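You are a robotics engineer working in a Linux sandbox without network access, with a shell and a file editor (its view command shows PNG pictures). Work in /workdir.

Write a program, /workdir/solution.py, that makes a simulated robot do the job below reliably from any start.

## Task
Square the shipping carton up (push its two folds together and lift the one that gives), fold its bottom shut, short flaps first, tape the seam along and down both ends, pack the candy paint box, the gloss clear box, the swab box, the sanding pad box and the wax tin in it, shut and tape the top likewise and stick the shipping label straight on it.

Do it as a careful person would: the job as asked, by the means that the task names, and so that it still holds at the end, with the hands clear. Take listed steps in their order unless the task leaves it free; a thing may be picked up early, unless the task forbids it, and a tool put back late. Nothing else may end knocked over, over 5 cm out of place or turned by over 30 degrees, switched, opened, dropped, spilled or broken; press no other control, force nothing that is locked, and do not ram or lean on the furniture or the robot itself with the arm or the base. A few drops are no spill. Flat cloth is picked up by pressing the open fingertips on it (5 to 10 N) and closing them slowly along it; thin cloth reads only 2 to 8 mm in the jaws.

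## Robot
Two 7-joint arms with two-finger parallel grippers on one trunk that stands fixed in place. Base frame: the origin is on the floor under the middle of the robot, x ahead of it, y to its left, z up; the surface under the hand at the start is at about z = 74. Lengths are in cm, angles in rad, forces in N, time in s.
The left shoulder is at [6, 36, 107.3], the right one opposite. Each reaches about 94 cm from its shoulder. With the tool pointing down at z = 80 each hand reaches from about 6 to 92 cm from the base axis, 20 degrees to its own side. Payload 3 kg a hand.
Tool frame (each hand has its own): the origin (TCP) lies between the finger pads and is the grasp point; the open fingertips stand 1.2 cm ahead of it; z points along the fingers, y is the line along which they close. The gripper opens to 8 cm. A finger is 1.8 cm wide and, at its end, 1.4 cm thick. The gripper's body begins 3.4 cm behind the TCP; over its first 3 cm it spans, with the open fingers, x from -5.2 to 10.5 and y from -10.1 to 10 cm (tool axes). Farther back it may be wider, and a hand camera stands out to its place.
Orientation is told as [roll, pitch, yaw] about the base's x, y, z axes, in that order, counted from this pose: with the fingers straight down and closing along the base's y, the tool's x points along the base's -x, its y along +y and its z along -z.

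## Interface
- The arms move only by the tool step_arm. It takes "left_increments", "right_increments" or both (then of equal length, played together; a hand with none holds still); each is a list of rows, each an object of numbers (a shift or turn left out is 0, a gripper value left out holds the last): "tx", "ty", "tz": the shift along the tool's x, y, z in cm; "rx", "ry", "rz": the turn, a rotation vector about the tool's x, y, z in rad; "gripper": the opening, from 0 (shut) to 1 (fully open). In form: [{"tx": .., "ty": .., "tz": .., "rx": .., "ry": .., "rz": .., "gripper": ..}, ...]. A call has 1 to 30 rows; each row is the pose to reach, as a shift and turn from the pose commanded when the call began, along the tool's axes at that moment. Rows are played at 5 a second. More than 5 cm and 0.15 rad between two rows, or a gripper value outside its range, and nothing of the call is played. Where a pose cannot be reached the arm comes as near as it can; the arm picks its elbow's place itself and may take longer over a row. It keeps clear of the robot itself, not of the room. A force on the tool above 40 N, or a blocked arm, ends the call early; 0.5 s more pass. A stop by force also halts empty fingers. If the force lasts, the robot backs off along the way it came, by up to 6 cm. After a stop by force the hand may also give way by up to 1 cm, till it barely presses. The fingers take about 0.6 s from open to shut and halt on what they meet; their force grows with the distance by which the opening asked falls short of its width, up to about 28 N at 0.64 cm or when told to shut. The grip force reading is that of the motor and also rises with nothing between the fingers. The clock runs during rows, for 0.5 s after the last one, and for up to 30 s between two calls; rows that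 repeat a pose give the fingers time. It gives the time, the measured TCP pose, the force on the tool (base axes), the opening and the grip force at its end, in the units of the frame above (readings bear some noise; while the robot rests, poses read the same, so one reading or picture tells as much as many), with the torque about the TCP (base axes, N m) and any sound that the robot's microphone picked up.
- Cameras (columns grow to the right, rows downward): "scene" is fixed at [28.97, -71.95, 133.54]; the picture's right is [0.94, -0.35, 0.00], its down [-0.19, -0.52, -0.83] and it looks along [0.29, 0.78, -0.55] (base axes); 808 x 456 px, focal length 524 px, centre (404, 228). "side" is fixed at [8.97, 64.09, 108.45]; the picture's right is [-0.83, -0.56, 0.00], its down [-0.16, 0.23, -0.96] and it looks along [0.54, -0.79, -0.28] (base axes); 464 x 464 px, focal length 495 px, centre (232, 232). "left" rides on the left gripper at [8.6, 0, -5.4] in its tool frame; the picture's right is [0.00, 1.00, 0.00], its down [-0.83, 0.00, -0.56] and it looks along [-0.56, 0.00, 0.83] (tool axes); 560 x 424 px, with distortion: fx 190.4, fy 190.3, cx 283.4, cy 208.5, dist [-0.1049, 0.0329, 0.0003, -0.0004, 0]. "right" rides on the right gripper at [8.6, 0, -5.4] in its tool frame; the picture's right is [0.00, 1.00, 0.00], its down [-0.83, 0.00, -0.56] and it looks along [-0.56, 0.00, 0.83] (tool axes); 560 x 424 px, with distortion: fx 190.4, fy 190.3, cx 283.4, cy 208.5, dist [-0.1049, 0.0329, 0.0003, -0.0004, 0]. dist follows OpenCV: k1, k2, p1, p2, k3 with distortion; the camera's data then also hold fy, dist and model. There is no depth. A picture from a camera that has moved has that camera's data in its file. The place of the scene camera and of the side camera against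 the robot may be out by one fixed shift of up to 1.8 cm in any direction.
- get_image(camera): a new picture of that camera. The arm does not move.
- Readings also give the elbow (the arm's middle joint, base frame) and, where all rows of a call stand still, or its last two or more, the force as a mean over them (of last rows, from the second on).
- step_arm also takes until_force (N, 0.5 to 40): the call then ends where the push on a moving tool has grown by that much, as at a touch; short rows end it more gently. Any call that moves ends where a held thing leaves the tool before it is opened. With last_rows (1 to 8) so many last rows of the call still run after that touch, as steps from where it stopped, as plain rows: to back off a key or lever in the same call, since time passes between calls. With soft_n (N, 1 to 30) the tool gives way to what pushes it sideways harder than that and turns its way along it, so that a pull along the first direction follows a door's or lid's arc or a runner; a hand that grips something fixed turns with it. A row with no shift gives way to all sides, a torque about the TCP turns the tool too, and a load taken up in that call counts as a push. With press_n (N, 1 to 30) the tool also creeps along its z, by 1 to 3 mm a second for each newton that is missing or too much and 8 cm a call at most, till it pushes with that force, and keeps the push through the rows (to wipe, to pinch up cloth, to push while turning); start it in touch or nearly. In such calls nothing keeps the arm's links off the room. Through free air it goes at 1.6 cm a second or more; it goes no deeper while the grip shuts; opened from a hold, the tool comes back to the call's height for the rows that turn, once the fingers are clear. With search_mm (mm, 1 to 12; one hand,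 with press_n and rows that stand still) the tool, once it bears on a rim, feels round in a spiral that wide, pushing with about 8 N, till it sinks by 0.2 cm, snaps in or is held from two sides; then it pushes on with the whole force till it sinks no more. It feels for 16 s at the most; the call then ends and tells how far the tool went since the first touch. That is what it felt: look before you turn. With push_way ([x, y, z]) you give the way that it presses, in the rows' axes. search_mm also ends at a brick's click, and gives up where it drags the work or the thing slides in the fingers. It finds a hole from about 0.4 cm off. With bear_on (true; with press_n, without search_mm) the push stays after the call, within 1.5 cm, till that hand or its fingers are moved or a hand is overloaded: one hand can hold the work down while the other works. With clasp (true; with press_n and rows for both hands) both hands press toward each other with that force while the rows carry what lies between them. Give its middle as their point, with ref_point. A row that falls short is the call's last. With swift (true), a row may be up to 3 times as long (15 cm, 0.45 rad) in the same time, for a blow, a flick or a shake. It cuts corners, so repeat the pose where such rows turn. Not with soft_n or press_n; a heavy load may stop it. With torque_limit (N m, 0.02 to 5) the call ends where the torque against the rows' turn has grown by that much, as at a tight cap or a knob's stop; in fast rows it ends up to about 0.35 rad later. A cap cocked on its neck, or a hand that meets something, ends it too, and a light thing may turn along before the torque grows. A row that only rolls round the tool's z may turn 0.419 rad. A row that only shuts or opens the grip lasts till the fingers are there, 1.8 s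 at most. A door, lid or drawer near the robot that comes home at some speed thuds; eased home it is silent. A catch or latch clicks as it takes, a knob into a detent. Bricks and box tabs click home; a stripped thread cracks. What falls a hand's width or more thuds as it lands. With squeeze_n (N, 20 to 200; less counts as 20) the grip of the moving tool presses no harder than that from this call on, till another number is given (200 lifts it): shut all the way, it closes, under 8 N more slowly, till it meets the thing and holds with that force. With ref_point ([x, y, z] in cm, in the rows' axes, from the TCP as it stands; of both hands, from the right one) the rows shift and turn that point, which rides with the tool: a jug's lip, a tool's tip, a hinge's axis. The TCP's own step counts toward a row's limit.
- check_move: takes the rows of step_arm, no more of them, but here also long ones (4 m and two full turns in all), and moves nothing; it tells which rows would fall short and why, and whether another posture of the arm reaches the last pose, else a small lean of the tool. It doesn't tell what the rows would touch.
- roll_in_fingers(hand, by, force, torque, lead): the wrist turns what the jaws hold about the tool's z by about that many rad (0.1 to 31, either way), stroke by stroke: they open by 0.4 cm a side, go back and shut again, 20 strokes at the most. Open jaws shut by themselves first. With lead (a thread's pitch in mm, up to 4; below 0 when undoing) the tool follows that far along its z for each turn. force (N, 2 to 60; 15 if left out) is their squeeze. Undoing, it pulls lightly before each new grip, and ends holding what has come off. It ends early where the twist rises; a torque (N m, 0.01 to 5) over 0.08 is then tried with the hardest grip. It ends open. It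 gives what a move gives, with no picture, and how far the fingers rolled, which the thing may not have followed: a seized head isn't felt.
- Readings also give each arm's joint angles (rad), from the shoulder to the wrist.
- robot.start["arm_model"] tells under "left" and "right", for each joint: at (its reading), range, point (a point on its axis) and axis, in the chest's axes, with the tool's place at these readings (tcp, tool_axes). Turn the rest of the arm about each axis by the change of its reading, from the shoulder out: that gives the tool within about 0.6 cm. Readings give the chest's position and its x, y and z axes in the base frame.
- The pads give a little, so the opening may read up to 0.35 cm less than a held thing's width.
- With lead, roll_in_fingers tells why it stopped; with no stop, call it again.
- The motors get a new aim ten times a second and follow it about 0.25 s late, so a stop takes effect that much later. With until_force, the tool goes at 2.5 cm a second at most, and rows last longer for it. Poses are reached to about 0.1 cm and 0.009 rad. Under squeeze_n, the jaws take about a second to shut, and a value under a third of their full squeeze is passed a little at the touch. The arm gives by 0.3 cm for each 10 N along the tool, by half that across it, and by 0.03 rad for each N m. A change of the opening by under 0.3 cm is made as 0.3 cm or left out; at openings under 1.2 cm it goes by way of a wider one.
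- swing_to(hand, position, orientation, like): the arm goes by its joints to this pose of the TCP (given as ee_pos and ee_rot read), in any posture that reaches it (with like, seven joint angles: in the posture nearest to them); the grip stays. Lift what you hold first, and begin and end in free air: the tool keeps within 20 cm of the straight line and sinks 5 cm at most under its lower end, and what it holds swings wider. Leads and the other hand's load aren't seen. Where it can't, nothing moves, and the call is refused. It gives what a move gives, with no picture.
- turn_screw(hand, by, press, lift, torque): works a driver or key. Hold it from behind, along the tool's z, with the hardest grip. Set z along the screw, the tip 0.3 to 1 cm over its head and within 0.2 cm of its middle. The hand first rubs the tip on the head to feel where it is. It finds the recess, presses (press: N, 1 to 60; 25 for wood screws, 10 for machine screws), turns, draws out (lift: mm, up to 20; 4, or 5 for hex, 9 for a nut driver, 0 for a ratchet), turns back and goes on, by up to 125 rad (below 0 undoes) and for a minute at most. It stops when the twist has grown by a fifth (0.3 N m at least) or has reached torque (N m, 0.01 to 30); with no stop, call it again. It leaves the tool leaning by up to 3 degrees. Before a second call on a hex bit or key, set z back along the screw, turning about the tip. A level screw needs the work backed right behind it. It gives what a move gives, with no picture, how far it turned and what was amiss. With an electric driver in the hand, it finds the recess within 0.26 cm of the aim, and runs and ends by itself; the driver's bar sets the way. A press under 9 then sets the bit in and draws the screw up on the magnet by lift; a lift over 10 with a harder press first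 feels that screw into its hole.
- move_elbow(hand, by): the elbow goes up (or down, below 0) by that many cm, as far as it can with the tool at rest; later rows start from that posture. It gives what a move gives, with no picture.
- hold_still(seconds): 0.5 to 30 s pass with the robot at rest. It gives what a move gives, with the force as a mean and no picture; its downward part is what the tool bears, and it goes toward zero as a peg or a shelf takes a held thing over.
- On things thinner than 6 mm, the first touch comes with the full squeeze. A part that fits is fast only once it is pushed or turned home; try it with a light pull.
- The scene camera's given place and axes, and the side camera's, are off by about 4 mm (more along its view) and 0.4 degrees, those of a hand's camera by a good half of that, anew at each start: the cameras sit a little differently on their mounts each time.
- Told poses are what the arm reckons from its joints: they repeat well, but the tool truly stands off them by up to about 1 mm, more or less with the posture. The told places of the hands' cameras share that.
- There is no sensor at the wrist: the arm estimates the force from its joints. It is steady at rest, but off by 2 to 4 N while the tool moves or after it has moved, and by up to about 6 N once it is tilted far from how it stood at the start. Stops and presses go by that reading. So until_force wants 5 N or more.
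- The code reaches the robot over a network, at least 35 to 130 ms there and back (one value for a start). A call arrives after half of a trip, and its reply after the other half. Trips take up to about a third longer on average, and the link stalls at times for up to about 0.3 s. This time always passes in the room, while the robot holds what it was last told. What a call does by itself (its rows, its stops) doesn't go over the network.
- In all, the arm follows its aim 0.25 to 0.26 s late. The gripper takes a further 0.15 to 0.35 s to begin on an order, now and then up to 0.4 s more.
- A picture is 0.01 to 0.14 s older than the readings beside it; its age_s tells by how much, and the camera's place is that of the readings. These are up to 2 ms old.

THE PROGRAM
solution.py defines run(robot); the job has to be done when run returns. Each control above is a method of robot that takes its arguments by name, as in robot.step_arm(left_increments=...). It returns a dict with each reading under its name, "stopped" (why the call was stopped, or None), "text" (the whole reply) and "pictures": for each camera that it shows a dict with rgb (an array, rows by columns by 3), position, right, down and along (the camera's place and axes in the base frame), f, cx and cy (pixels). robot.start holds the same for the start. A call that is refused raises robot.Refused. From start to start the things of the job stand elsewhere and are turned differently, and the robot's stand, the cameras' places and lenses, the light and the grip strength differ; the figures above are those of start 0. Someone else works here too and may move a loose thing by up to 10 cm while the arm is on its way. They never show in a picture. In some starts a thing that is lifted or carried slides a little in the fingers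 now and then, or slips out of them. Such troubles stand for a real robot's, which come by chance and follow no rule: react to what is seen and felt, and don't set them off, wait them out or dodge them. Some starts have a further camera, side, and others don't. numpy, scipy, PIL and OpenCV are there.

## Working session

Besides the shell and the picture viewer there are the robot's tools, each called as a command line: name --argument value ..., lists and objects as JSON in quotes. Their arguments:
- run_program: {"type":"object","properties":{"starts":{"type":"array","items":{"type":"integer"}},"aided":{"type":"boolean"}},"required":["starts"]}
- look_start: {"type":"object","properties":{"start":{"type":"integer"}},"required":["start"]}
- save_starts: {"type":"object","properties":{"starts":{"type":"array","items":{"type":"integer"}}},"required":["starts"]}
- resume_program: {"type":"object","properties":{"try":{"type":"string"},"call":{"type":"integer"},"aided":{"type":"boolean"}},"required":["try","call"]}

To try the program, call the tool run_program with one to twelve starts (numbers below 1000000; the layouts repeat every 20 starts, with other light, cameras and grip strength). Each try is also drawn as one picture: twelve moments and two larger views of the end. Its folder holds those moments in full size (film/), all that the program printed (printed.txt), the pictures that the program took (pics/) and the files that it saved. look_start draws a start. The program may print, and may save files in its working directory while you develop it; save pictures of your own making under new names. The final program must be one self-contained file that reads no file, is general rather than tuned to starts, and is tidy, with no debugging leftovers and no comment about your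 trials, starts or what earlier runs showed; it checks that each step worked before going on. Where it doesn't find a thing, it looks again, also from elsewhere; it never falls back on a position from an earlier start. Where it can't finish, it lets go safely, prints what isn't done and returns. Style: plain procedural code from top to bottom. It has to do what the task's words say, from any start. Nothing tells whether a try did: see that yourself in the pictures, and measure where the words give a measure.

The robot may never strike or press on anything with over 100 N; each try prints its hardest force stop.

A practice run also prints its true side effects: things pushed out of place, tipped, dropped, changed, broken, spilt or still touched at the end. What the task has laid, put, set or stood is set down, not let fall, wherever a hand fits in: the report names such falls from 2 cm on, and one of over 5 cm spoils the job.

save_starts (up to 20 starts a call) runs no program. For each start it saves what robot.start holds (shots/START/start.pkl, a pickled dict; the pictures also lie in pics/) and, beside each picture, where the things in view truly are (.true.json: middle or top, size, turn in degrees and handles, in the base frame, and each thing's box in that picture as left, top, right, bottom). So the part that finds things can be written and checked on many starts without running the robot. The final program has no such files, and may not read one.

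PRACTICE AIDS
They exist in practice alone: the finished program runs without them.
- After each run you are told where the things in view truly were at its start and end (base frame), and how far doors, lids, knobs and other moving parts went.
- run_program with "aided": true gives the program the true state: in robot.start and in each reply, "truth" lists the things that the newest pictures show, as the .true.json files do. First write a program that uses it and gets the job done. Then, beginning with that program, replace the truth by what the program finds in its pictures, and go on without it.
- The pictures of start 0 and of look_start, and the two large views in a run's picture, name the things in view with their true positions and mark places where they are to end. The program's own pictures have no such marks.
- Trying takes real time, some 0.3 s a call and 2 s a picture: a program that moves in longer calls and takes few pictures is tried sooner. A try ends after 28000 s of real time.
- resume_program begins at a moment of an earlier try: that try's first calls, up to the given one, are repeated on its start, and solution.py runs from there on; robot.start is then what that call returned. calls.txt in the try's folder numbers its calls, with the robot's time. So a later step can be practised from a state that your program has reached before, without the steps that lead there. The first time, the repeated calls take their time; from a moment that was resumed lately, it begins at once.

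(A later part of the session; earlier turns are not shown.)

View /workdir/tmp/o.png

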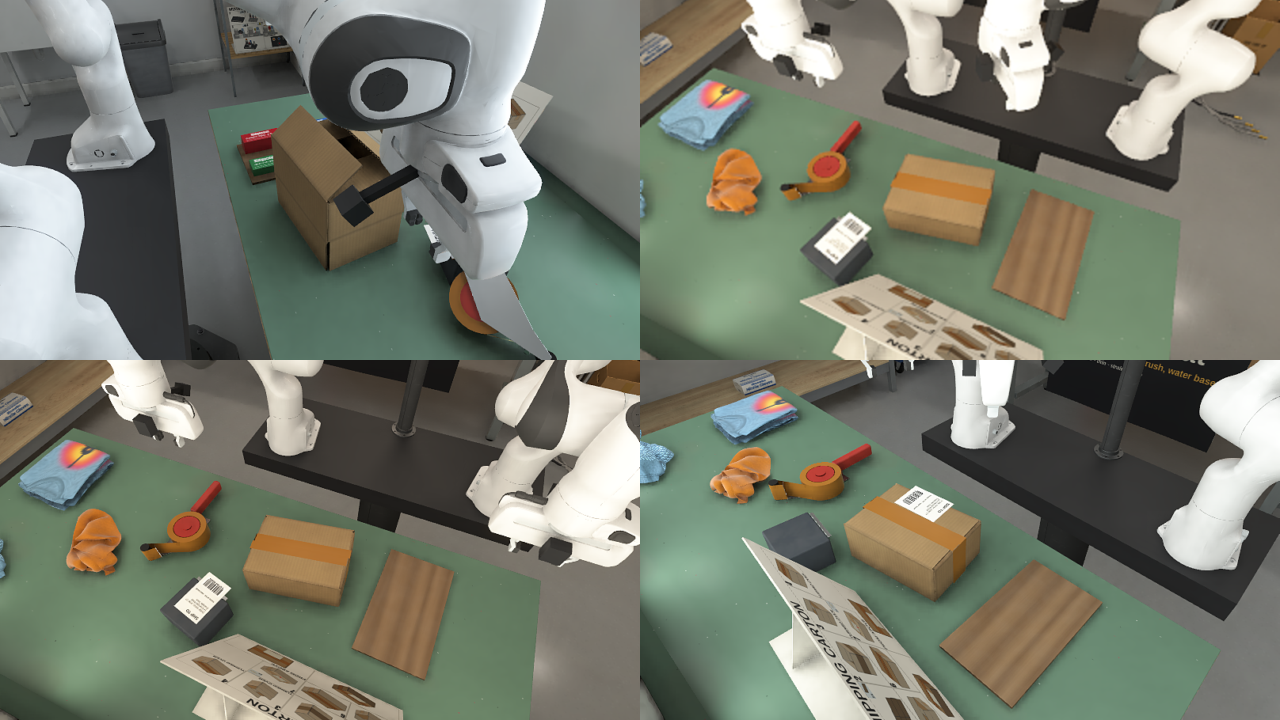

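```bash
cd /workdir; ls; wc -l fin/*.py parts/am.py; cat mk2.sh; cat fin/a_head.py fin/b_move.py
```

```text
__pycache__
calls.sh
crop.sh
fin
fin_063
fin_old
kin.py
last.sh
lg.sh
logs.sh
mk.sh
mk2.sh
mont.py
parts
pics
pk.py
py
runs
shots
show.sh
solution.py
start0
sum.py
tmp
vis.py
   73 fin/a_head.py
  237 fin/b_move.py
  179 fin/c_look.py
   81 fin/c_seek.py
  245 fin/d_square.py
   82 fin/dev.py
   64 fin/e_flaps.py
  285 fin/f_tape.py
   75 fin/g_pack.py
   67 fin/h_label.py
   43 fin/i_run.py
   23 fin/t1.py
   13 fin/t2.py
   12 fin/tc.py
    1 parts/am.py
 1480 total
#!/bin/bash
# dev build: fin parts + dev helpers + test main
cd /workdir; cat fin/[a-y]_*.py parts/am.py fin/dev.py $(for f in "$@"; do echo fin/$f.py; done) > solution.py; python3 -m py_compile solution.py
"""Set up a shipping carton, pack it, tape it shut and label it, with two arms.

Lengths are in cm and angles in degrees. A pose is (position, axes), the axes being the columns of a matrix.
A place is (x, y, yaw). On the carton, across is away from the robot and along follows the seam to the left.
"""
from types import SimpleNamespace

import cv2
import numpy as np
from scipy.spatial.transform import Rotation

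X, Y, Z = np.eye(3)
HANDS = ('left', 'right')
TABLE = 74.0
TIP = 1.2                    # fingertips ahead of the TCP
FINGER = 0.9                 # half the width of a finger
CAMERA = 8.6                 # the hand camera's place along the tool's x

LONG, SHORT, WALL, FLAP, CARD = 24.0, 17.0, 10.1, 8.6, 0.35
HINGE_LONG, HINGE_SHORT = 12.15, 8.65    # from the carton's middle to the middle planes of its walls
TOP_INVERTED, TOP_UPRIGHT = 92.9, 84.5   # the shut flaps, with the carton on its open flaps and on its bottom

# The tape gun, from the middle of its handle: forward, towards the roll, and along the roll's axis.
GUN_GRIP, GUN_ROLLER = np.array([5.0, 0.0, 0.8]), np.array([23.4, -3.45, 0.0])
GUN_HEIGHT, GUN_WIDTH = 76.9, 2.2        # the lying gun's handle
TAPE_SHOWS = 0.08                        # the least contrast of tape on card
LABEL, LABEL_HEIGHT = 11.4, 81.5         # the label's length, and its height on the feeder

# The goods in the order of packing. They form a narrow stack that the short flaps can swing past.
# stowed: along, across and height above the carton's floor, then the hand's place across and its lean.
BOARD, FLOOR = 74.8, 74.7
GOODS = [SimpleNamespace(name=name, colour=colour, size=size, stowed=stowed) for name, colour, size, stowed in (
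    ('candy paint box', 'red', (10.4, 4.0, 3.8), (2.5, 2.9, -0.25, 2.9, 5)),
    ('gloss clear box', 'blue', (10.4, 4.0, 3.8), (-2.5, -2.2, -0.25, -3.45, -5)),
    ('swab box', 'green', (8.0, 4.5, 2.2), (0.3, 4.0, 3.7, 3.0, 0)),
    ('sanding pad box', 'yellow', (7.4, 5.2, 3.0), (-0.3, -4.1, 3.75, -3.0, 0)),
    ('wax tin', 'grey', (5.2, 5.2, 2.6), (0.3, 3.0, 5.95, 3.0, 0)))]

# Where there is room for both hands: for the flat carton, and for folding, packing and taping.
FLAT_SPOT, STATION = np.array([44.5, -15.0, 0.0]), np.array([51.0, -10.0, 10.0])

# A free lane in which the tape gun can be tipped over after it has slipped.
GUN_LANE = np.array([49.0, -57.0, 45.0])

# The parts of the bench that are searched for the goods, the tape gun and the label.
GOODS_AREA, GUN_AREA, LABEL_AREA = np.array([[50.0, 19.5, 0.0], [41.0, -48.0, 0.0], [69.0, -28.5, 0.0]])

# Arm postures (joint angles) from which the moves that follow stay within the joints' ranges.
POSTURES = {
    'left down': [0.09, 0.06, 0.03, 2.21, 0.0, 0.87, 0.12],
    'right down': [0.2, -0.02, 0.13, 2.07, 0.0, 1.1, 0.32],
    'left clasp': [0.49, 0.2, 0.08, 2.32, 1.76, 0.88, 0.68],
    'right clasp': [0.03, 0.06, -0.39, 2.44, 1.05, 1.45, 0.59],
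    'left at front flap': [0.38, -0.5, 0.6, 2.7, -0.1, 0.7, -0.35],
    'right at back flap': [-0.3, 0.74, 0.75, 1.2, -0.4, 1.72, -1.35],
    'left on flaps': [0.47, -0.03, 0.2, 2.18, 0.38, 0.7, -0.89],
    'left over gun': [0.06, 0.61, 0.59, 1.63, 0.0, 1.32, -2.35],
    'right elbow out': [-2.03, -0.14, 1.86, 2.5, 0.15, -0.21, -1.15],
    'right at gun': [-2.2, 0.75, 1.55, 2.72, -1.6, 0.3, -2.5],
    'right taping high': [-1.89, 1.2, 1.35, 2.5, -1.95, 0.0, 1.25],
    'right taping low': [-1.74, 1.31, 1.18, 2.37, -2.36, -0.05, 1.56],
    'right gun hanging': [-2.4, 1.5, 1.84, 2.6, -0.8, 1.0, -0.76],
    'right at label': [-0.56, 0.08, 0.71, 2.51, -2.75, 0.4, 1.25],
    'right labelling': [-1.37, 1.3, 1.51, 2.53, -0.7, 0.7, -2.64],
}

state = SimpleNamespace()


class Trouble(Exception):
    """A step that did not work."""


# ---------------------------------------------------------------- geometry

def sin(degrees):
    return np.sin(np.radians(degrees))


def cos(degrees):
    return np.cos(np.radians(degrees))


def unit(vector):
    return np.asarray(vector, float) / np.linalg.norm(vector)


def rot(axis, degrees):
    return Rotation.from_rotvec(unit(axis) * np.radians(degrees)).as_matrix()


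def axes(z, x):
    """Tool axes with the fingers along z and the camera towards x."""
    z = unit(z)
    x = unit(x - z * (x @ z))
    return np.column_stack([x, np.cross(z, x), z])


DOWN = axes(-Z, -X)


def at_height(point, z):
    return np.array([point[0], point[1], z])


def shifted(pose, by):
    return pose[0] + by, pose[1]


def raised(poses, by):
    return {hand: shifted(pose, Z * by) for hand, pose in poses.items()}


def tip_at(point, turn, edge=0):
    """The pose that puts the fingertips (edge: -1 or 1 for their edges along the tool's x) at a point."""
    return point - turn @ [edge * FINGER, 0, TIP], turn


def between(start, end, share):
    twist = Rotation.from_matrix(start[1].T @ end[1]).as_rotvec()
    return start[0] + (end[0] - start[0]) * share, start[1] @ Rotation.from_rotvec(twist * share).as_matrix()


def apart(one, other):
    """The distance (cm) and the turn (rad) between two poses."""
    return np.linalg.norm(other[0] - one[0]), Rotation.from_matrix(one[1].T @ other[1]).magnitude()


# ---------------------------------------------------------------- moving the arms

def measured(hand):
    turn = Rotation.from_euler('xyz', state.last[hand + '_ee_rot']).as_matrix()
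    return np.array(state.last[hand + '_ee_pos']), turn @ DOWN


def force(hand):
    return np.array(state.last[hand + '_wrist_force'])


def opening(hand):
    return state.last[hand + '_gripper_width']


def take_reply(reply):
    state.last = reply
    LOG_HEARD(reply)


def rows_through(waypoints, step, turn):
    """Fill a list of {hand: pose} with poses in between, so that no row is longer than step and turn."""
    rows, now = [], dict(state.aim)
    for goal in waypoints:
        gaps = [apart(now[hand], pose) for hand, pose in goal.items()]
        count = max(1, int(np.ceil(max(max(far / step, twist / turn) for far, twist in gaps) - 1e-6)))
        rows += [{hand: between(now[hand], pose, k / count) for hand, pose in goal.items()}
                 for k in range(1, count + 1)]
        now.update(goal)
    return rows


def follow(waypoints, grip=None, step=4.0, turn=0.14, may_stop=False, **options):
    """Move one hand or both through waypoints, with the fingers opened to grip (cm). True if they got there."""
    rows = rows_through(waypoints, step, turn)
    for first in range(0, len(rows), 30):
        part, increments = rows[first:first + 30], {}
        for hand in part[0]:
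            origin, frame = state.aim[hand]
            increments[hand + '_increments'] = []
            for row in part:
                values = [*frame.T @ (row[hand][0] - origin), *Rotation.from_matrix(frame.T @ row[hand][1]).as_rotvec()]
                increment = dict(zip(('tx', 'ty', 'tz', 'rx', 'ry', 'rz'), map(float, values)))
                if grip is not None:
                    increment['gripper'] = float(min(1.0, grip / 8))
                increments[hand + '_increments'].append(increment)
        take_reply(state.robot.step_arm(**increments, **options))
        state.aim.update(part[-1])
        stop = state.last['stopped']
        if stop or 'out of reach' in state.last['text']:
            LOG('!!', stop, [line[:230] for line in state.last['text'].split('\n') if 'out of reach' in line])
            state.aim.update({hand: measured(hand) for hand in part[0]})
            if not stop and all(np.less(apart(state.aim[hand], pose), (1.5, 0.1)).all() for hand, pose in part[-1].items()):
                continue
            if may_stop:
                return False
            raise Trouble('a move ended early: ' + (stop or 'out of reach'))
    return True


def move(hand, pose, **options):
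    return follow([{hand: pose}], **options)


def shift(hand, by, **options):
    return move(hand, shifted(state.aim[hand], by), **options)


def shift_both(left, right, **options):
    return follow([{'left': shifted(state.aim['left'], left), 'right': shifted(state.aim['right'], right)}], **options)


def move_exactly(hand, pose, **options):
    """Move through free air, then take out what earlier touches have left between aim and pose."""
    move(hand, pose, **options)
    state.aim[hand] = measured(hand)
    move(hand, pose)


def set_grip(hand, width):
    follow([{hand: state.aim[hand]}] * 7, grip=width, may_stop=True)


def wait(seconds):
    take_reply(state.robot.hold_still(seconds=seconds))


def arm_pose(hand, joints):
    """The tool's pose at these joint angles, and its Jacobian (shifts in units of 30 cm)."""
    model = state.arms[hand]
    turn, offset, points, hinges = np.eye(3), np.zeros(3), [], []
    for point, axis, angle in zip(np.array(model['point']), np.array(model['axis']), joints - model['at']):
        points.append(turn @ point + offset)
        hinges.append(turn @ axis)
        joint = rot(axis, np.degrees(angle))
        offset, turn = offset + turn @ (point - joint @ point), turn @ joint
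    tcp = turn @ model['tcp'] + offset
    jacobian = np.vstack([np.cross(hinges, tcp - np.array(points)).T / 30, np.transpose(hinges)])
    tool = Rotation.from_matrix(turn @ np.transpose(model['tool_axes'])).as_matrix()
    return (tcp + state.last['chest position'], tool), jacobian


def joints_for(hand, joints, position, turn=None):
    """Joint angles near the given ones that bring the tool to a position and, if given, to these axes."""
    low, high = np.transpose(state.arms[hand]['range'])
    joints, margin = np.array(joints, float), 0.25 if turn is None else 0.08
    for _ in range(40):
        (tcp, tool), jacobian = arm_pose(hand, joints)
        error = (position - tcp) / 30
        if turn is not None:
            error = np.r_[error, Rotation.from_matrix(turn @ tool.T).as_rotvec()]
        jacobian = jacobian[:len(error)]
        change = jacobian.T @ np.linalg.solve(jacobian @ jacobian.T + 2e-3 * np.eye(len(error)), error)
        largest = np.abs(change).max()
        joints = np.clip(joints + change * min(1, 0.3 / (largest + 1e-9)), low + margin, high - margin)
        if largest < 1e-3:
            break
    return joints


def swing(hand, pose, joints):
    """Go by the joints to a pose. Where the arm finds no way, go a part of the way so and the rest in a line."""
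    now = np.array(state.last[hand + '_joint angles'])
    for share in 1, 0.9, 0.8, 0.65, 0.5, 0.3:
        like = now + (joints - now) * share
        position, turn = pose if share == 1 else arm_pose(hand, like)[0]
        orientation = Rotation.from_matrix(turn @ DOWN.T).as_euler('xyz')
        try:
            take_reply(state.robot.swing_to(hand=hand, position=position.tolist(), orientation=orientation.tolist(),
                                            like=like.tolist()))
        except state.robot.Refused:
            LOG('!! refused', hand, share, like)
            continue
        state.aim[hand] = measured(hand)
        if state.last['stopped']:
            raise Trouble('a swing ended early: ' + state.last['stopped'])
        if share == 1:
            return
        break
    move(hand, pose)


def straying(hand, start, end):
    """How far the TCP leaves the straight line when the joints go from start to end."""
    one, midway, other = (arm_pose(hand, joints)[0][0] for joints in (start, (start + end) / 2, end))
    return np.linalg.norm(midway - (one + other) / 2)


def travel(hand, pose, posture, rise=0.0, roll=0.0):
    """Go by the joints to a pose in a named posture (its last joint turned on by roll), on an arc rise high."""
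    start, origin = np.array(state.last[hand + '_joint angles']), measured(hand)[0]
    end = joints_for(hand, np.array(POSTURES[f'{hand} {posture}']) + np.radians(roll) * np.eye(7)[6], *pose)
    for hops in range(1 + int(np.abs(end - start).max() / 0.8), 12):
        stops = [joints_for(hand, start + (end - start) * share,
                            origin + (pose[0] - origin) * share + Z * rise * sin(180 * share))
                 for share in np.arange(1, hops) / hops]
        if max(straying(hand, *pair) for pair in zip([start] + stops, stops + [end])) < 3:
            break
    for joints in stops:
        swing(hand, arm_pose(hand, joints)[0], joints)
    swing(hand, pose, end)


def swing_elbow():
    """Bring the right arm into the posture between those with its elbow up and those with it out to the side."""
    travel('right', arm_pose('right', np.array(POSTURES['right elbow out']))[0], 'elbow out')


def park(hand, rise=4.0):
    """Bring a hand to its own side, fingers down, clear of the work."""
    if hand == 'right' and state.last['right_joint angles'][0] < -1.6:
        swing_elbow()
    travel(hand, (np.array([48.0, 36.0 if hand == 'left' else -44.0, 106.0]), DOWN), 'down', rise)


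def back_off(hand):
    """Draw a hand back from whatever it touches, and raise it."""
    state.aim[hand] = measured(hand)
    shift(hand, -state.aim[hand][1][:, 2] * 2, step=1, may_stop=True)
    shift(hand, Z * max(2.0, 104 - state.aim[hand][0][2]), step=2, may_stop=True)
```

```bash
cd /workdir; cat fin/c_look.py fin/c_seek.py fin/d_square.py
```

```text
# ---------------------------------------------------------------- matching outlines in the hand cameras' pictures

def ramp(values, low, high):
    return np.clip((values - low) / (high - low), 0, 1)


# How much a pixel is of a colour, from the logarithms of red / green, blue / green and its brightness.
COLOURS = {
    'card': lambda r, b, light: ramp(r - b, 0.17, 0.33) * ramp(r, 0.0, 0.08),
    'red': lambda r, b, light: ramp(r + b, 0.12, 0.4) * ramp(r, 0.1, 0.25),
    'blue': lambda r, b, light: ramp(b - r, 0.15, 0.45) * ramp(b, 0.0, 0.1),
    'green': lambda r, b, light: ramp(-r, 0.0, 0.38) * ramp(-b, -0.05, 0.05),
    'yellow': lambda r, b, light: ramp(-b - 1.5 * np.abs(r - 0.08), 0.25, 0.5),
    'grey': lambda r, b, light: ramp(np.hypot(r, b), 0.2, 0.1),
    'white': lambda r, b, light: ramp(np.hypot(r, b), 0.2, 0.12) * ramp(light, -0.2, 0.25),
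}


def log_colours(picture):
    return np.log(cv2.GaussianBlur(picture['rgb'].astype(np.float32), (0, 0), 0.7) + 4)


def grey_of(picture):
    """The colour that a camera gives the grey body of its own hand."""
    return np.median(log_colours(picture)[380:420, 100:460], axis=(0, 1))


def view_from(picture, grey, width):
    """A picture's true colours, the part that the hand (open by width) leaves free, and the camera's pose."""
    red, green, blue = np.moveaxis(log_colours(picture) - grey, 2, 0)
    rows, columns = np.indices(red.shape)
    free = (rows > 3) & (rows < np.where(np.abs(columns - picture['cx']) < 9 * width - 6, 352, 256))
    return SimpleNamespace(lens=picture, colours=(red - green, blue - green, (red + green + blue) / 3),
                           free=free.astype(np.float32), position=np.array(picture['position']),
                           frame=np.column_stack([picture['right'], picture['down'], picture['along']]))


def look(hand, width=None):
    picture = state.robot.get_image(camera=hand)['pictures'][hand]
    KEEP(hand, picture)
    return view_from(picture, state.grey[hand], width or opening(hand))


def on_screen(view, points):
    """Where points fall on the plane one unit in front of the camera."""
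    local = (points - view.position) @ view.frame
    return local[..., :2] / np.maximum(local[..., 2:], 0.5)


def sample(view, image, points):
    """An image's values where the camera sees these points (an array of n x m x 3), 0 outside it."""
    lens, flat = view.lens, on_screen(view, points)
    squared = (flat ** 2).sum(axis=-1, keepdims=True)
    bent = flat * (1 + lens['dist'][0] * squared + lens['dist'][1] * squared ** 2)
    pixels = np.clip(bent * [lens['f'], lens['fy']] + [lens['cx'], lens['cy']], -9, 9999)
    return cv2.remap(image, pixels.astype(np.float32), None, cv2.INTER_LINEAR)


def prism(outline, low, high):
    """The faces of an upright prism."""
    bottom, top = (np.array([[*corner, z] for corner in outline]) for z in (low, high))
    return [bottom, top] + [np.array([bottom[k - 1], bottom[k], top[k], top[k - 1]]) for k in range(len(outline))]


def block(half_x, half_y, low, high, x=0.0, y=0.0):
    return prism([(x + u * half_x, y + v * half_y) for u, v in ((-1, -1), (1, -1), (1, 1), (-1, 1))], low, high)


def drum(radius, low, high, x=0.0, y=0.0):
    return prism([(x + radius * cos(angle), y + radius * sin(angle)) for angle in range(0, 360, 15)], low, high)


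def placed(points, places):
    """Points (n x 3) turned and shifted to each of the places (x, y, yaw)."""
    x, y, yaw = np.atleast_2d(places).T[..., None]
    u, v, w = points.T
    return np.stack([x + u * cos(yaw) - v * sin(yaw), y + u * sin(yaw) + v * cos(yaw), w + 0 * x], axis=-1)


def outline(view, faces, place, spacing):
    """Points on the outline of the faces as the camera sees them at a place, and the way outward from each."""
    eye = rot(Z, -place[2]) @ (view.position - [place[0], place[1], 0])
    edges = {tuple(sorted((tuple(face[k - 1]), tuple(face[k])))) for face in faces for k in range(len(face))}
    points, normals = [], []
    for start, end in np.array(sorted(edges)):
        count = int(np.ceil(np.linalg.norm(end - start) / spacing))
        points += [start + (end - start) * (k + 0.5) / count for k in range(count)] * 2
        normal = unit(np.cross(end - start, start - eye))
        normals += [normal] * count + [-normal] * count
    points, normals = np.array(points), np.array(normals)
    probes = on_screen(view, placed(points + normals * 0.01, place)[0])
    covered = np.zeros(len(points), bool)
    for face in faces:
        corners = on_screen(view, placed(face, place)[0])
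        sides, spokes = np.roll(corners, -1, axis=0) - corners, probes[:, None] - corners
        turns = sides[:, 0] * spokes[..., 1] - sides[:, 1] * spokes[..., 0]
        covered |= (turns > 0).all(axis=1) | (turns < 0).all(axis=1)
    return points[~covered], normals[~covered]


def contrast(view, image, points, normals, places, depth):
    """For each place, how many of the outline's points have the colour inside them and not outside."""
    total = []
    for some in np.array_split(places, 1 + len(places) // 2000):
        step = sum(sample(view, image, placed(points - normals * gap, some))
                   - sample(view, image, placed(points + normals * gap, some)) for gap in (depth / 2.5, depth)) / 2
        total.append((step * sample(view, view.free, placed(points, some))).sum(axis=1))
    return np.concatenate(total)


def match(views, colour, faces, guess, reach, turn, step=1.0):
    """The place (x, y, yaw), within reach and turn of a guess, where the faces' outline fits a colour's edges best,
    and the share of that outline which shows there."""
    images = [cv2.GaussianBlur(COLOURS[colour](*view.colours).astype(np.float32), (0, 0), 1.2) for view in views]
    radius = max(np.hypot(face[:, 0], face[:, 1]).max() for face in faces)
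    place, shifts, turns = np.array(guess, float), int(reach / step), int(np.radians(turn) * radius / step)
    while step > 0.03:
        grid = np.mgrid[-shifts:shifts + 1, -shifts:shifts + 1, -turns:turns + 1].reshape(3, -1).T
        places = place + grid * [step, step, np.degrees(step / radius)]
        outlines = [outline(view, faces, place, radius / 12) for view in views]
        score = sum(contrast(view, image, *edge, places, max(1.5 * step, 0.4))
                    for view, image, edge in zip(views, images, outlines))
        place, step, shifts, turns = places[score.argmax()], step / 2, 2, 2 if turn else 0
    count = sum(len(points) for points, _ in outlines)
    shown = sum(sample(view, view.free, placed(points, place)).sum() for view, (points, _) in zip(views, outlines))
    LOG_MATCH(colour, place - guess, score.max() / max(shown, 0.7 * count))
    return place, score.max() / max(shown, 0.7 * count)


# ---------------------------------------------------------------- the shapes of things

FLAT_SHAPE = block(13.75, 20.3, TABLE, TABLE + 0.7, y=-0.3)
GUN_HUB = drum(3.6, 2.4, 2.5, x=12.6, y=2.56)


def gun_looks(attitude, yaw=0):
    """The colour and shape by which the tape gun is known on the bench: handle and hub, side plate, or handle and roll."""
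    handle = block(6.5, GUN_WIDTH / 2, -1.5, 1.5, x=0.6)
    if attitude == 'hub up':
        colour, faces = 'red', handle + GUN_HUB
    elif attitude == 'hub down':
        colour, faces = 'grey', prism([(5.3, 1.4), (5.3, -4.2), (16, -4.2), (23.9, 2.9), (23.3, 3.7)], 2.7, 2.9)
    else:
        standing = rot(Y, -21) @ rot(X, -90)
        colour, faces = 'card', [face @ standing.T for face in handle + drum(5.3, -2.5, 2.5, x=12.6, y=2.56)]
    return colour, [face @ rot(Z, yaw).T + Z * GUN_HEIGHT for face in faces]


def lying_shape(angle, near=WALL / 2 + FLAP):
    """The carton on one long wall, its short walls raised by angle, reaching near towards the robot."""
    lean = np.array([-cos(angle), sin(angle)]) * HINGE_SHORT
    middle = np.array([0, TABLE + CARD / 2 + lean[1]])
    corners = [middle + [side * (HINGE_LONG + CARD / 2), level * CARD / 2] + level * lean
               for side, level in ((-1, -1), (1, -1), (1, 1), (-1, 1))]
    return [face[:, [2, 0, 1]] for face in prism(corners, -near, WALL / 2 + FLAP)]


def standing_shape(top, short, long):
    """The standing carton with its upper short and long flaps folded inward by these angles."""
    faces = block(HINGE_SHORT + 0.15, HINGE_LONG + 0.15, TABLE, top - 0.2)
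    for out, half, hinge, drop, angle in ((X, 11.9, HINGE_SHORT, 0.25, long), (Y, 8.2, HINGE_LONG, 0.55, short)):
        for side in (out, -out):
            root, wide = side * (hinge + 0.1) + Z * (top - drop), np.cross(Z, side) * half
            end = root + FLAP * (Z * cos(angle) - side * sin(angle))
            faces.append(np.array([root - wide, root + wide, end + wide, end - wide]))
    return faces


def good_shape(good, base):
    length, width, height = good.size
    if length == width:
        return drum(width / 2, base + height - 0.3, base + height)
    return block(length / 2, width / 2, base, base + height)


def label_shape(height):
    return block(LABEL / 2, 3.8, height, height)[:1]


# ---------------------------------------------------------------- finding things

def half_turns(degrees):
    """The same angle between -180 and 180."""
    return (degrees + 180) % 360 - 180


def near(place, other, distance, turn):
    return np.hypot(*(place - other)[:2]) < distance and abs(half_turns(place[2] - other[2])) < turn


def view_pose(target, side, back, height):
    """Fingers down, with the camera back from the target towards side."""
    return at_height(at_height(target, 0) + side * (back - CAMERA), height), axes(-Z, side)


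def look_from(hand, pose, posture='down', rise=3.0, roll=0.0):
    if np.greater(apart(state.aim[hand], pose), (0.5, 0.05)).any():
        travel(hand, pose, posture, rise, roll)
    if opening(hand) < 4:
        set_grip(hand, 6)
    return look(hand)


def find(name, views_of, looks, area, reach, turn, clear, step=1.0):
    """Search an area for a thing, if need be again from higher up and from either side.
    Gives its place, the key of the looks (colour and shape) that fit it best, and the views."""
    for aside, higher in (0, 0), (0, 5), (7, 5), (-7, 5):
        views = views_of(area + Y * aside, higher)
        fits = {key: match(views, colour, faces, area, reach, turn, step) for key, (colour, faces) in looks.items()}
        best = max(fits, key=lambda key: fits[key][1])
        LOG_FIT(name, best, fits)
        if fits[best][1] > clear:
            return fits[best][0], best, views
    raise Trouble(name + ' was not found')


def close_in(name, hand, hover, colour, faces, place, turn, grip):
    """Hover over a thing and look again, until it lies right where the hand is aimed."""
    for _ in range(4):
        move(hand, hover(place), grip=grip)
        aimed, (place, quality) = place, match([look(hand)], colour, faces, place, 12, turn)
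        LOG_FIT(name, 'near', {'near': (place, quality)})
        if quality < 0.4:
            break
        if near(place, aimed, 1.5, 5):
            return place
    raise Trouble(name + ' was lost from sight')


def find_carton(shapes, area):
    """Look at the carton with both hands, from the left and from the right."""
    def views_of(target, higher):
        return [look_from(hand, view_pose(target, rot(Z, area[2]) @ unit([-0.6, side, 0]), 22, 113 + higher), roll=-50)
                for hand, side in zip(HANDS, (1, -1))]

    looks = {key: ('card', faces) for key, faces in shapes.items()}
    place, shape, views = find('the carton', views_of, looks, area, 14, 35, 0.28)
    return place + state.bias, shape, views


def check_carton(hands, faces, place):
    """Look from where the hands hover whether the carton is still at its place."""
    seen, quality = match([look(hand) for hand in hands], 'card', faces, place, 12, 20)
    LOG(' hover', seen - place, quality)
    if quality > 0.3 and not near(seen, place, 1.5, 4):
        raise Trouble('the carton has been moved')


def tape_along(views, place, top):
    """How much more amber than the card beside it the carton is along its seam and on both end walls."""
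    middle, (across, along, _) = at_height(place, top), rot(Z, place[2]).T
    spots = [middle + along * way for way in np.linspace(-10, 10, 7)]
    spots += [middle + along * side * (HINGE_LONG + CARD / 2) - Z * 2.5 for side in (1, -1)]
    points = np.array(spots)[:, None] + across * np.array([-4.6, -4, 4, 4.6, -1, -0.4, 0.4, 1])[:, None]
    left, right = (sample(view, view.colours[0] - view.colours[1], points) for view in views)
    left, right = (amber[:, 4:].mean(axis=1) - amber[:, :4].mean(axis=1) for amber in (left, right))
    LOG('tape shows', left, right)
    return [*np.maximum(left, right)[:-2], left[-2], right[-1]]


# ---------------------------------------------------------------- squaring the carton up

def pinch(way):
    """How hard the hands push towards each other."""
    return (force('left') - force('right')) @ way / 2


def slide_flat(place):
    """Press the fingertips of both hands on the flat carton and slide it to where its folds can be reached."""
    def hands(share, above=0.0):
        now = place + (FLAT_SPOT - place) * share
        frame = rot(Z, now[2])
        return {hand: tip_at(at_height(now, height[hand] + above) + frame @ [-2.0, along, 0], frame @ axes(-Z, Y))
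                for hand, along in (('left', 14.0), ('right', -10.0))}

    height = {hand: TABLE + 1.3 for hand in HANDS}
    follow([hands(0, 12)], grip=4.4)
    follow([hands(0, 1)], step=2.5, until_force=15)
    idle = {hand: force(hand)[2] for hand in HANDS}
    for _ in range(8):
        follow([hands(0)], step=0.4)
        light = [hand for hand in HANDS if force(hand)[2] - idle[hand] < 5]
        if not light:
            break
        height.update({hand: height[hand] - 0.13 for hand in light})
    follow([hands(share) for share in np.linspace(0, 1, 6)[1:]], step=0.7, turn=0.04)
    shift_both(Z * 12, Z * 12)


def tube(corner, angle, lean):
    """The lying carton, opened by angle and leaning on its lower right corner: its left fold, the way up its
    short walls and the way out of the right one."""
    up = Z * sin(angle - lean) - Y * cos(angle - lean)
    return corner + LONG * (Y * cos(lean) + Z * sin(lean)), up, np.cross(X, up)


def corner_of(place, angle):
    return at_height(place, TABLE + CARD) + Y * (SHORT * cos(angle) - LONG) / 2


def leaning(tilt):
    """Fingers that close along x and point down, the wrist leaning to the left by tilt."""
    return rot(X, -tilt) @ axes(-Z, Y)


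def prise_open(place):
    """Push the folds together, lift the right one, and crease the walls so far that they stay half open."""
    first = corner_of(place, 0)
    last = first - Y * 10

    def hands(angle, squeeze, corner):
        tilt = np.interp(angle, [38, 100], [0, 42])
        rise = max(2.2 * sin(tilt), 11.4 * sin(tilt) - 4.6 * cos(tilt) + 0.8)    # keeps the camera off the table
        fold, up, out = tube(corner, angle, np.degrees(np.arcsin(rise / LONG)))
        heel = max(0.0, 1 - angle / 25)                                          # keeps the hand off the tape roll
        left = fold + Y * (CARD * sin(angle) * (1 - tilt / 42) - squeeze) - Z * 0.15
        right = corner + up * SHORT + out * CARD + Y * squeeze - Z * (0.4 - 0.3 * heel)
        return {'left': tip_at(left, leaning(tilt), -1), 'right': tip_at(right, rot(Y, -5.5 * heel) @ leaning(0), 1)}

    follow([raised(hands(2, -1.0, first), 12)], grip=4.4)
    follow([hands(2, -1.0, first)], step=1.5, until_force=15)
    idle, squeeze = pinch(Y), -0.2
    while True:
        follow([hands(2, squeeze, first)], step=0.3)
        push = pinch(Y) - idle
        if push > 26:
            break
        squeeze += min(0.3, (29 - push) * 0.02)
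        if squeeze > 1.8:
            raise Trouble('the folds were not between the hands')
    LOG('pinch', push, squeeze, FF())
    for angles in np.linspace(2, 10, 9), np.linspace(10, 60, 22), np.linspace(60, 100, 13):
        follow([hands(angle, np.interp(angle, [6, 20, 40], [squeeze, 0.3, 0.1]),
                      first + (last - first) * np.interp(angle, [22, 60], [0, 1])) for angle in angles[1:]])
    wait(3)
    follow([hands(angle, 0.1, last) for angle in np.linspace(100, 50, 15)[1:]])
    shift('left', Y + Z * 0.3, step=1)
    shift('left', Z * 5, step=2)
    return last


def overfold(corner, start, from_above):
    """Take the half open carton by its short walls and hold it far past square, so that it springs back to square."""
    def hands(angle, squeeze=0.1, slid=0.0):
        share = np.clip((angle - 50) / 40, 0, 1)
        fold, up, out = tube(corner + Y * slid, angle, max(0.0, angle - 90))
        left = fold + up * (6.4 + share) - out * (CARD - squeeze)
        right = corner + up * SHORT + out * CARD + Y * (squeeze + slid) - Z * (0.4 + share)
        return {'left': tip_at(left, leaning(10 + 42 * share), -1),
                'right': tip_at(right, leaning(-np.interp(angle, [90, 135], [0, 42])), 1)}

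    if from_above:
        follow([raised(hands(start, -2), 14), hands(start, -2)], grip=4.4, step=2)
    else:
        follow([{'left': shifted(hands(start)['left'], Y + Z), 'right': hands(start)['right']}], step=2)
    follow([hands(start)], step=0.5)
    follow([hands(angle) for angle in np.arange(start, 90, 2.5)])
    follow([hands(angle, 0.2, np.interp(angle, [105, 134], [0, 4])) for angle in np.linspace(90, 134, 23)])
    wait(4.5)
    follow([hands(angle, 0.2, 4) for angle in np.linspace(134, 98, 16)[1:]])
    shift_both(Y * 1.5 + Z * 0.3, -Y * 8, step=0.5)
    shift_both(Z * 16, Z * 12)


def square_up():
    """Work on the lying carton, a look before each move, until its walls stand square."""
    shapes = {0: FLAT_SHAPE} | {angle: lying_shape(angle) for angle in (30, 40, 50, 60, 70, 80, 90)}
    for _ in range(6):
        place, angle, _ = find_carton(shapes, FLAT_SPOT)
        if angle == 90:
            return
        if angle:
            overfold(corner_of(place, angle), angle, from_above=True)
        elif near(place, FLAT_SPOT, 1.2, 2.5):
            overfold(prise_open(place), 50, from_above=False)
        else:
            slide_flat(place)
    raise Trouble('the carton would not stay square')


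# ---------------------------------------------------------------- carrying the carton between both hands

ROLLED = rot(Y, 90)


def clasp_poses(middle, frame, half):
    """Both hands' fingertips half from middle along the frame's y, cameras towards its z."""
    frame = frame @ rot(Y, -10)
    return {hand: tip_at(middle + frame @ [0, side * half, FINGER], frame @ axes([0, -side * cos(15), -sin(15)], Z), 1)
            for hand, side in zip(HANDS, (1, -1))}


def reach_for_clasp(middle, frame):
    """Bring both hands beside the carton, above where they will clasp it."""
    along, above = frame[:, 1], at_height(middle, 104)
    for hand, pose in clasp_poses(above, np.column_stack([np.cross(along, Z), along, Z]), 21).items():
        travel(hand, pose, 'clasp', rise=3)
    follow([clasp_poses(above - Z * 7, frame, 17)], grip=3.6)


def clasp(middle, frame):
    """Close both hands on the carton's short walls. Gives their half distance."""
    follow([clasp_poses(middle, frame, 14.5)], grip=3.6)
    follow([clasp_poses(middle, frame, 13.0)], step=1.0)
    idle = pinch(frame[:, 1])
    for half in np.arange(12.15, 11.3, -0.1):
        follow([clasp_poses(middle, frame, half)], step=0.5)
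        if pinch(frame[:, 1]) - idle > 8:
            LOG('clasp', half, pinch(frame[:, 1]) - idle)
            return half
    raise Trouble('the carton was not between the hands')


def carry(start, goal, height):
    """Clasp the carton at start, roll it at a height and set it down at goal (both poses of the clasp)."""
    half = clasp(*start)
    aloft = [(at_height(middle, height), frame) for middle, frame in (start, goal)]
    try:
        follow([clasp_poses(*aloft[0], half)], step=2)
        follow([clasp_poses(*between(*aloft, share), half) for share in np.linspace(0, 1, 17)[1:]])
        follow([clasp_poses(at_height(goal[0], min(height, goal[0][2] + 1)), goal[1], half)], step=2)
        follow([clasp_poses(*goal, half)], step=0.4)
        LOG('down', FF())
    except Trouble:
        shift_both(-Z * 12, -Z * 12, step=1, until_force=8, may_stop=True)
        raise
    finally:
        shift_both(goal[1][:, 1] * 2.5, -goal[1][:, 1] * 2.5, step=1, may_stop=True)


def holding_carton(place, top):
    """The clasp's pose on the carton when it stands at a place, on its open flaps or on its bottom."""
    frame = rot(Z, place[2])
    if top == TOP_INVERTED:
        return at_height(place, 88.5), frame @ ROLLED
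    return at_height(place, TABLE) + frame @ [-5.05, 0, 8.3], frame


def carry_to_station(start, top, height):
    """Carry the carton to the station. The clasp sets it there more exactly than the cameras see it,
    so what they see next tells by how much they are off."""
    goal = holding_carton(STATION, top)
    carry(start, goal, height)
    follow([clasp_poses(at_height(STATION, 96), goal[1], 18), clasp_poses(at_height(STATION, 104), rot(Z, STATION[2]), 21)])
    shapes = {long: standing_shape(top, short, long) for short, long in ((0, 0), (90, 70))}
    place = find_carton(shapes | {'lying': lying_shape(90)}, STATION)[0]
    if near(place, STATION, 1.2, 2.5):
        state.bias = state.bias + 0.8 * (STATION - place)
    LOG('bias', state.bias)


def stand_up():
    """Roll the lying carton on to its top flaps at the station."""
    shapes = {'lying': lying_shape(90), 'standing': standing_shape(TOP_INVERTED, 0, 0)}
    place, posture, _ = find_carton(shapes, FLAT_SPOT)
    if posture == 'lying':
        frame = rot(Z, place[2])
        grasp = at_height(place, TABLE + CARD + SHORT / 2) - frame[:, 0] * 0.85
        reach_for_clasp(grasp, frame)
        carry_to_station((grasp, frame), TOP_INVERTED, 96)
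    if find_carton(shapes, STATION)[1] != 'standing':
        raise Trouble('the carton is still lying')


def carton_posture():
    """Where the taped carton is, and whether it is inverted, lying or upright."""
    shapes = {'standing': standing_shape(TOP_UPRIGHT, 0, 0), 'lying': lying_shape(90, WALL / 2 + CARD)}
    place, posture, views = find_carton(shapes, STATION)
    if posture == 'standing':
        posture = 'inverted' if min(tape_along(views, place, TOP_INVERTED)[-2:]) > TAPE_SHOWS else 'upright'
    return place, posture


def turn_over():
    """Roll the carton twice, from its open flaps on to its side and on to its bottom."""
    place, posture = carton_posture()
    if posture == 'inverted':
        start, place = holding_carton(place, TOP_INVERTED), np.array([44.85, -11.0, 0.0])
        reach_for_clasp(*start)
        carry(start, (at_height(place, TABLE + CARD + SHORT / 2) - X * 0.85, np.eye(3)), 95)
    if posture != 'upright':
        frame = rot(Z, place[2])
        grasp = at_height(place, TABLE + CARD + SHORT / 2) + frame @ [3.05, 0, 5.05]
        if posture == 'lying':
            reach_for_clasp(grasp, frame)
        follow([clasp_poses(grasp + Z * 3, turn, 14.5) for turn in (frame, frame @ ROLLED)])
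        carry_to_station((grasp, frame @ ROLLED), TOP_UPRIGHT, 96)
    if carton_posture()[1] != 'upright':
        raise Trouble('the carton does not stand on its bottom')


def find_standing(top):
    """Find the standing carton, and bring it back to the station if it has strayed.
    Gives its place, which of its upper flaps are folded, and the views."""
    shapes = {'none': standing_shape(top, 0, 0), 'short': standing_shape(top, 90, 0), 'all': standing_shape(top, 90, 70)}
    for _ in range(3):
        place, folded, views = find_carton(shapes, STATION)
        if near(place, STATION, 3, 6):
            return place, folded, views
        start = holding_carton(place, top)
        reach_for_clasp(*start)
        carry_to_station(start, top, start[0][2] + 0.3)
    raise Trouble('the carton would not stay at the station')
```

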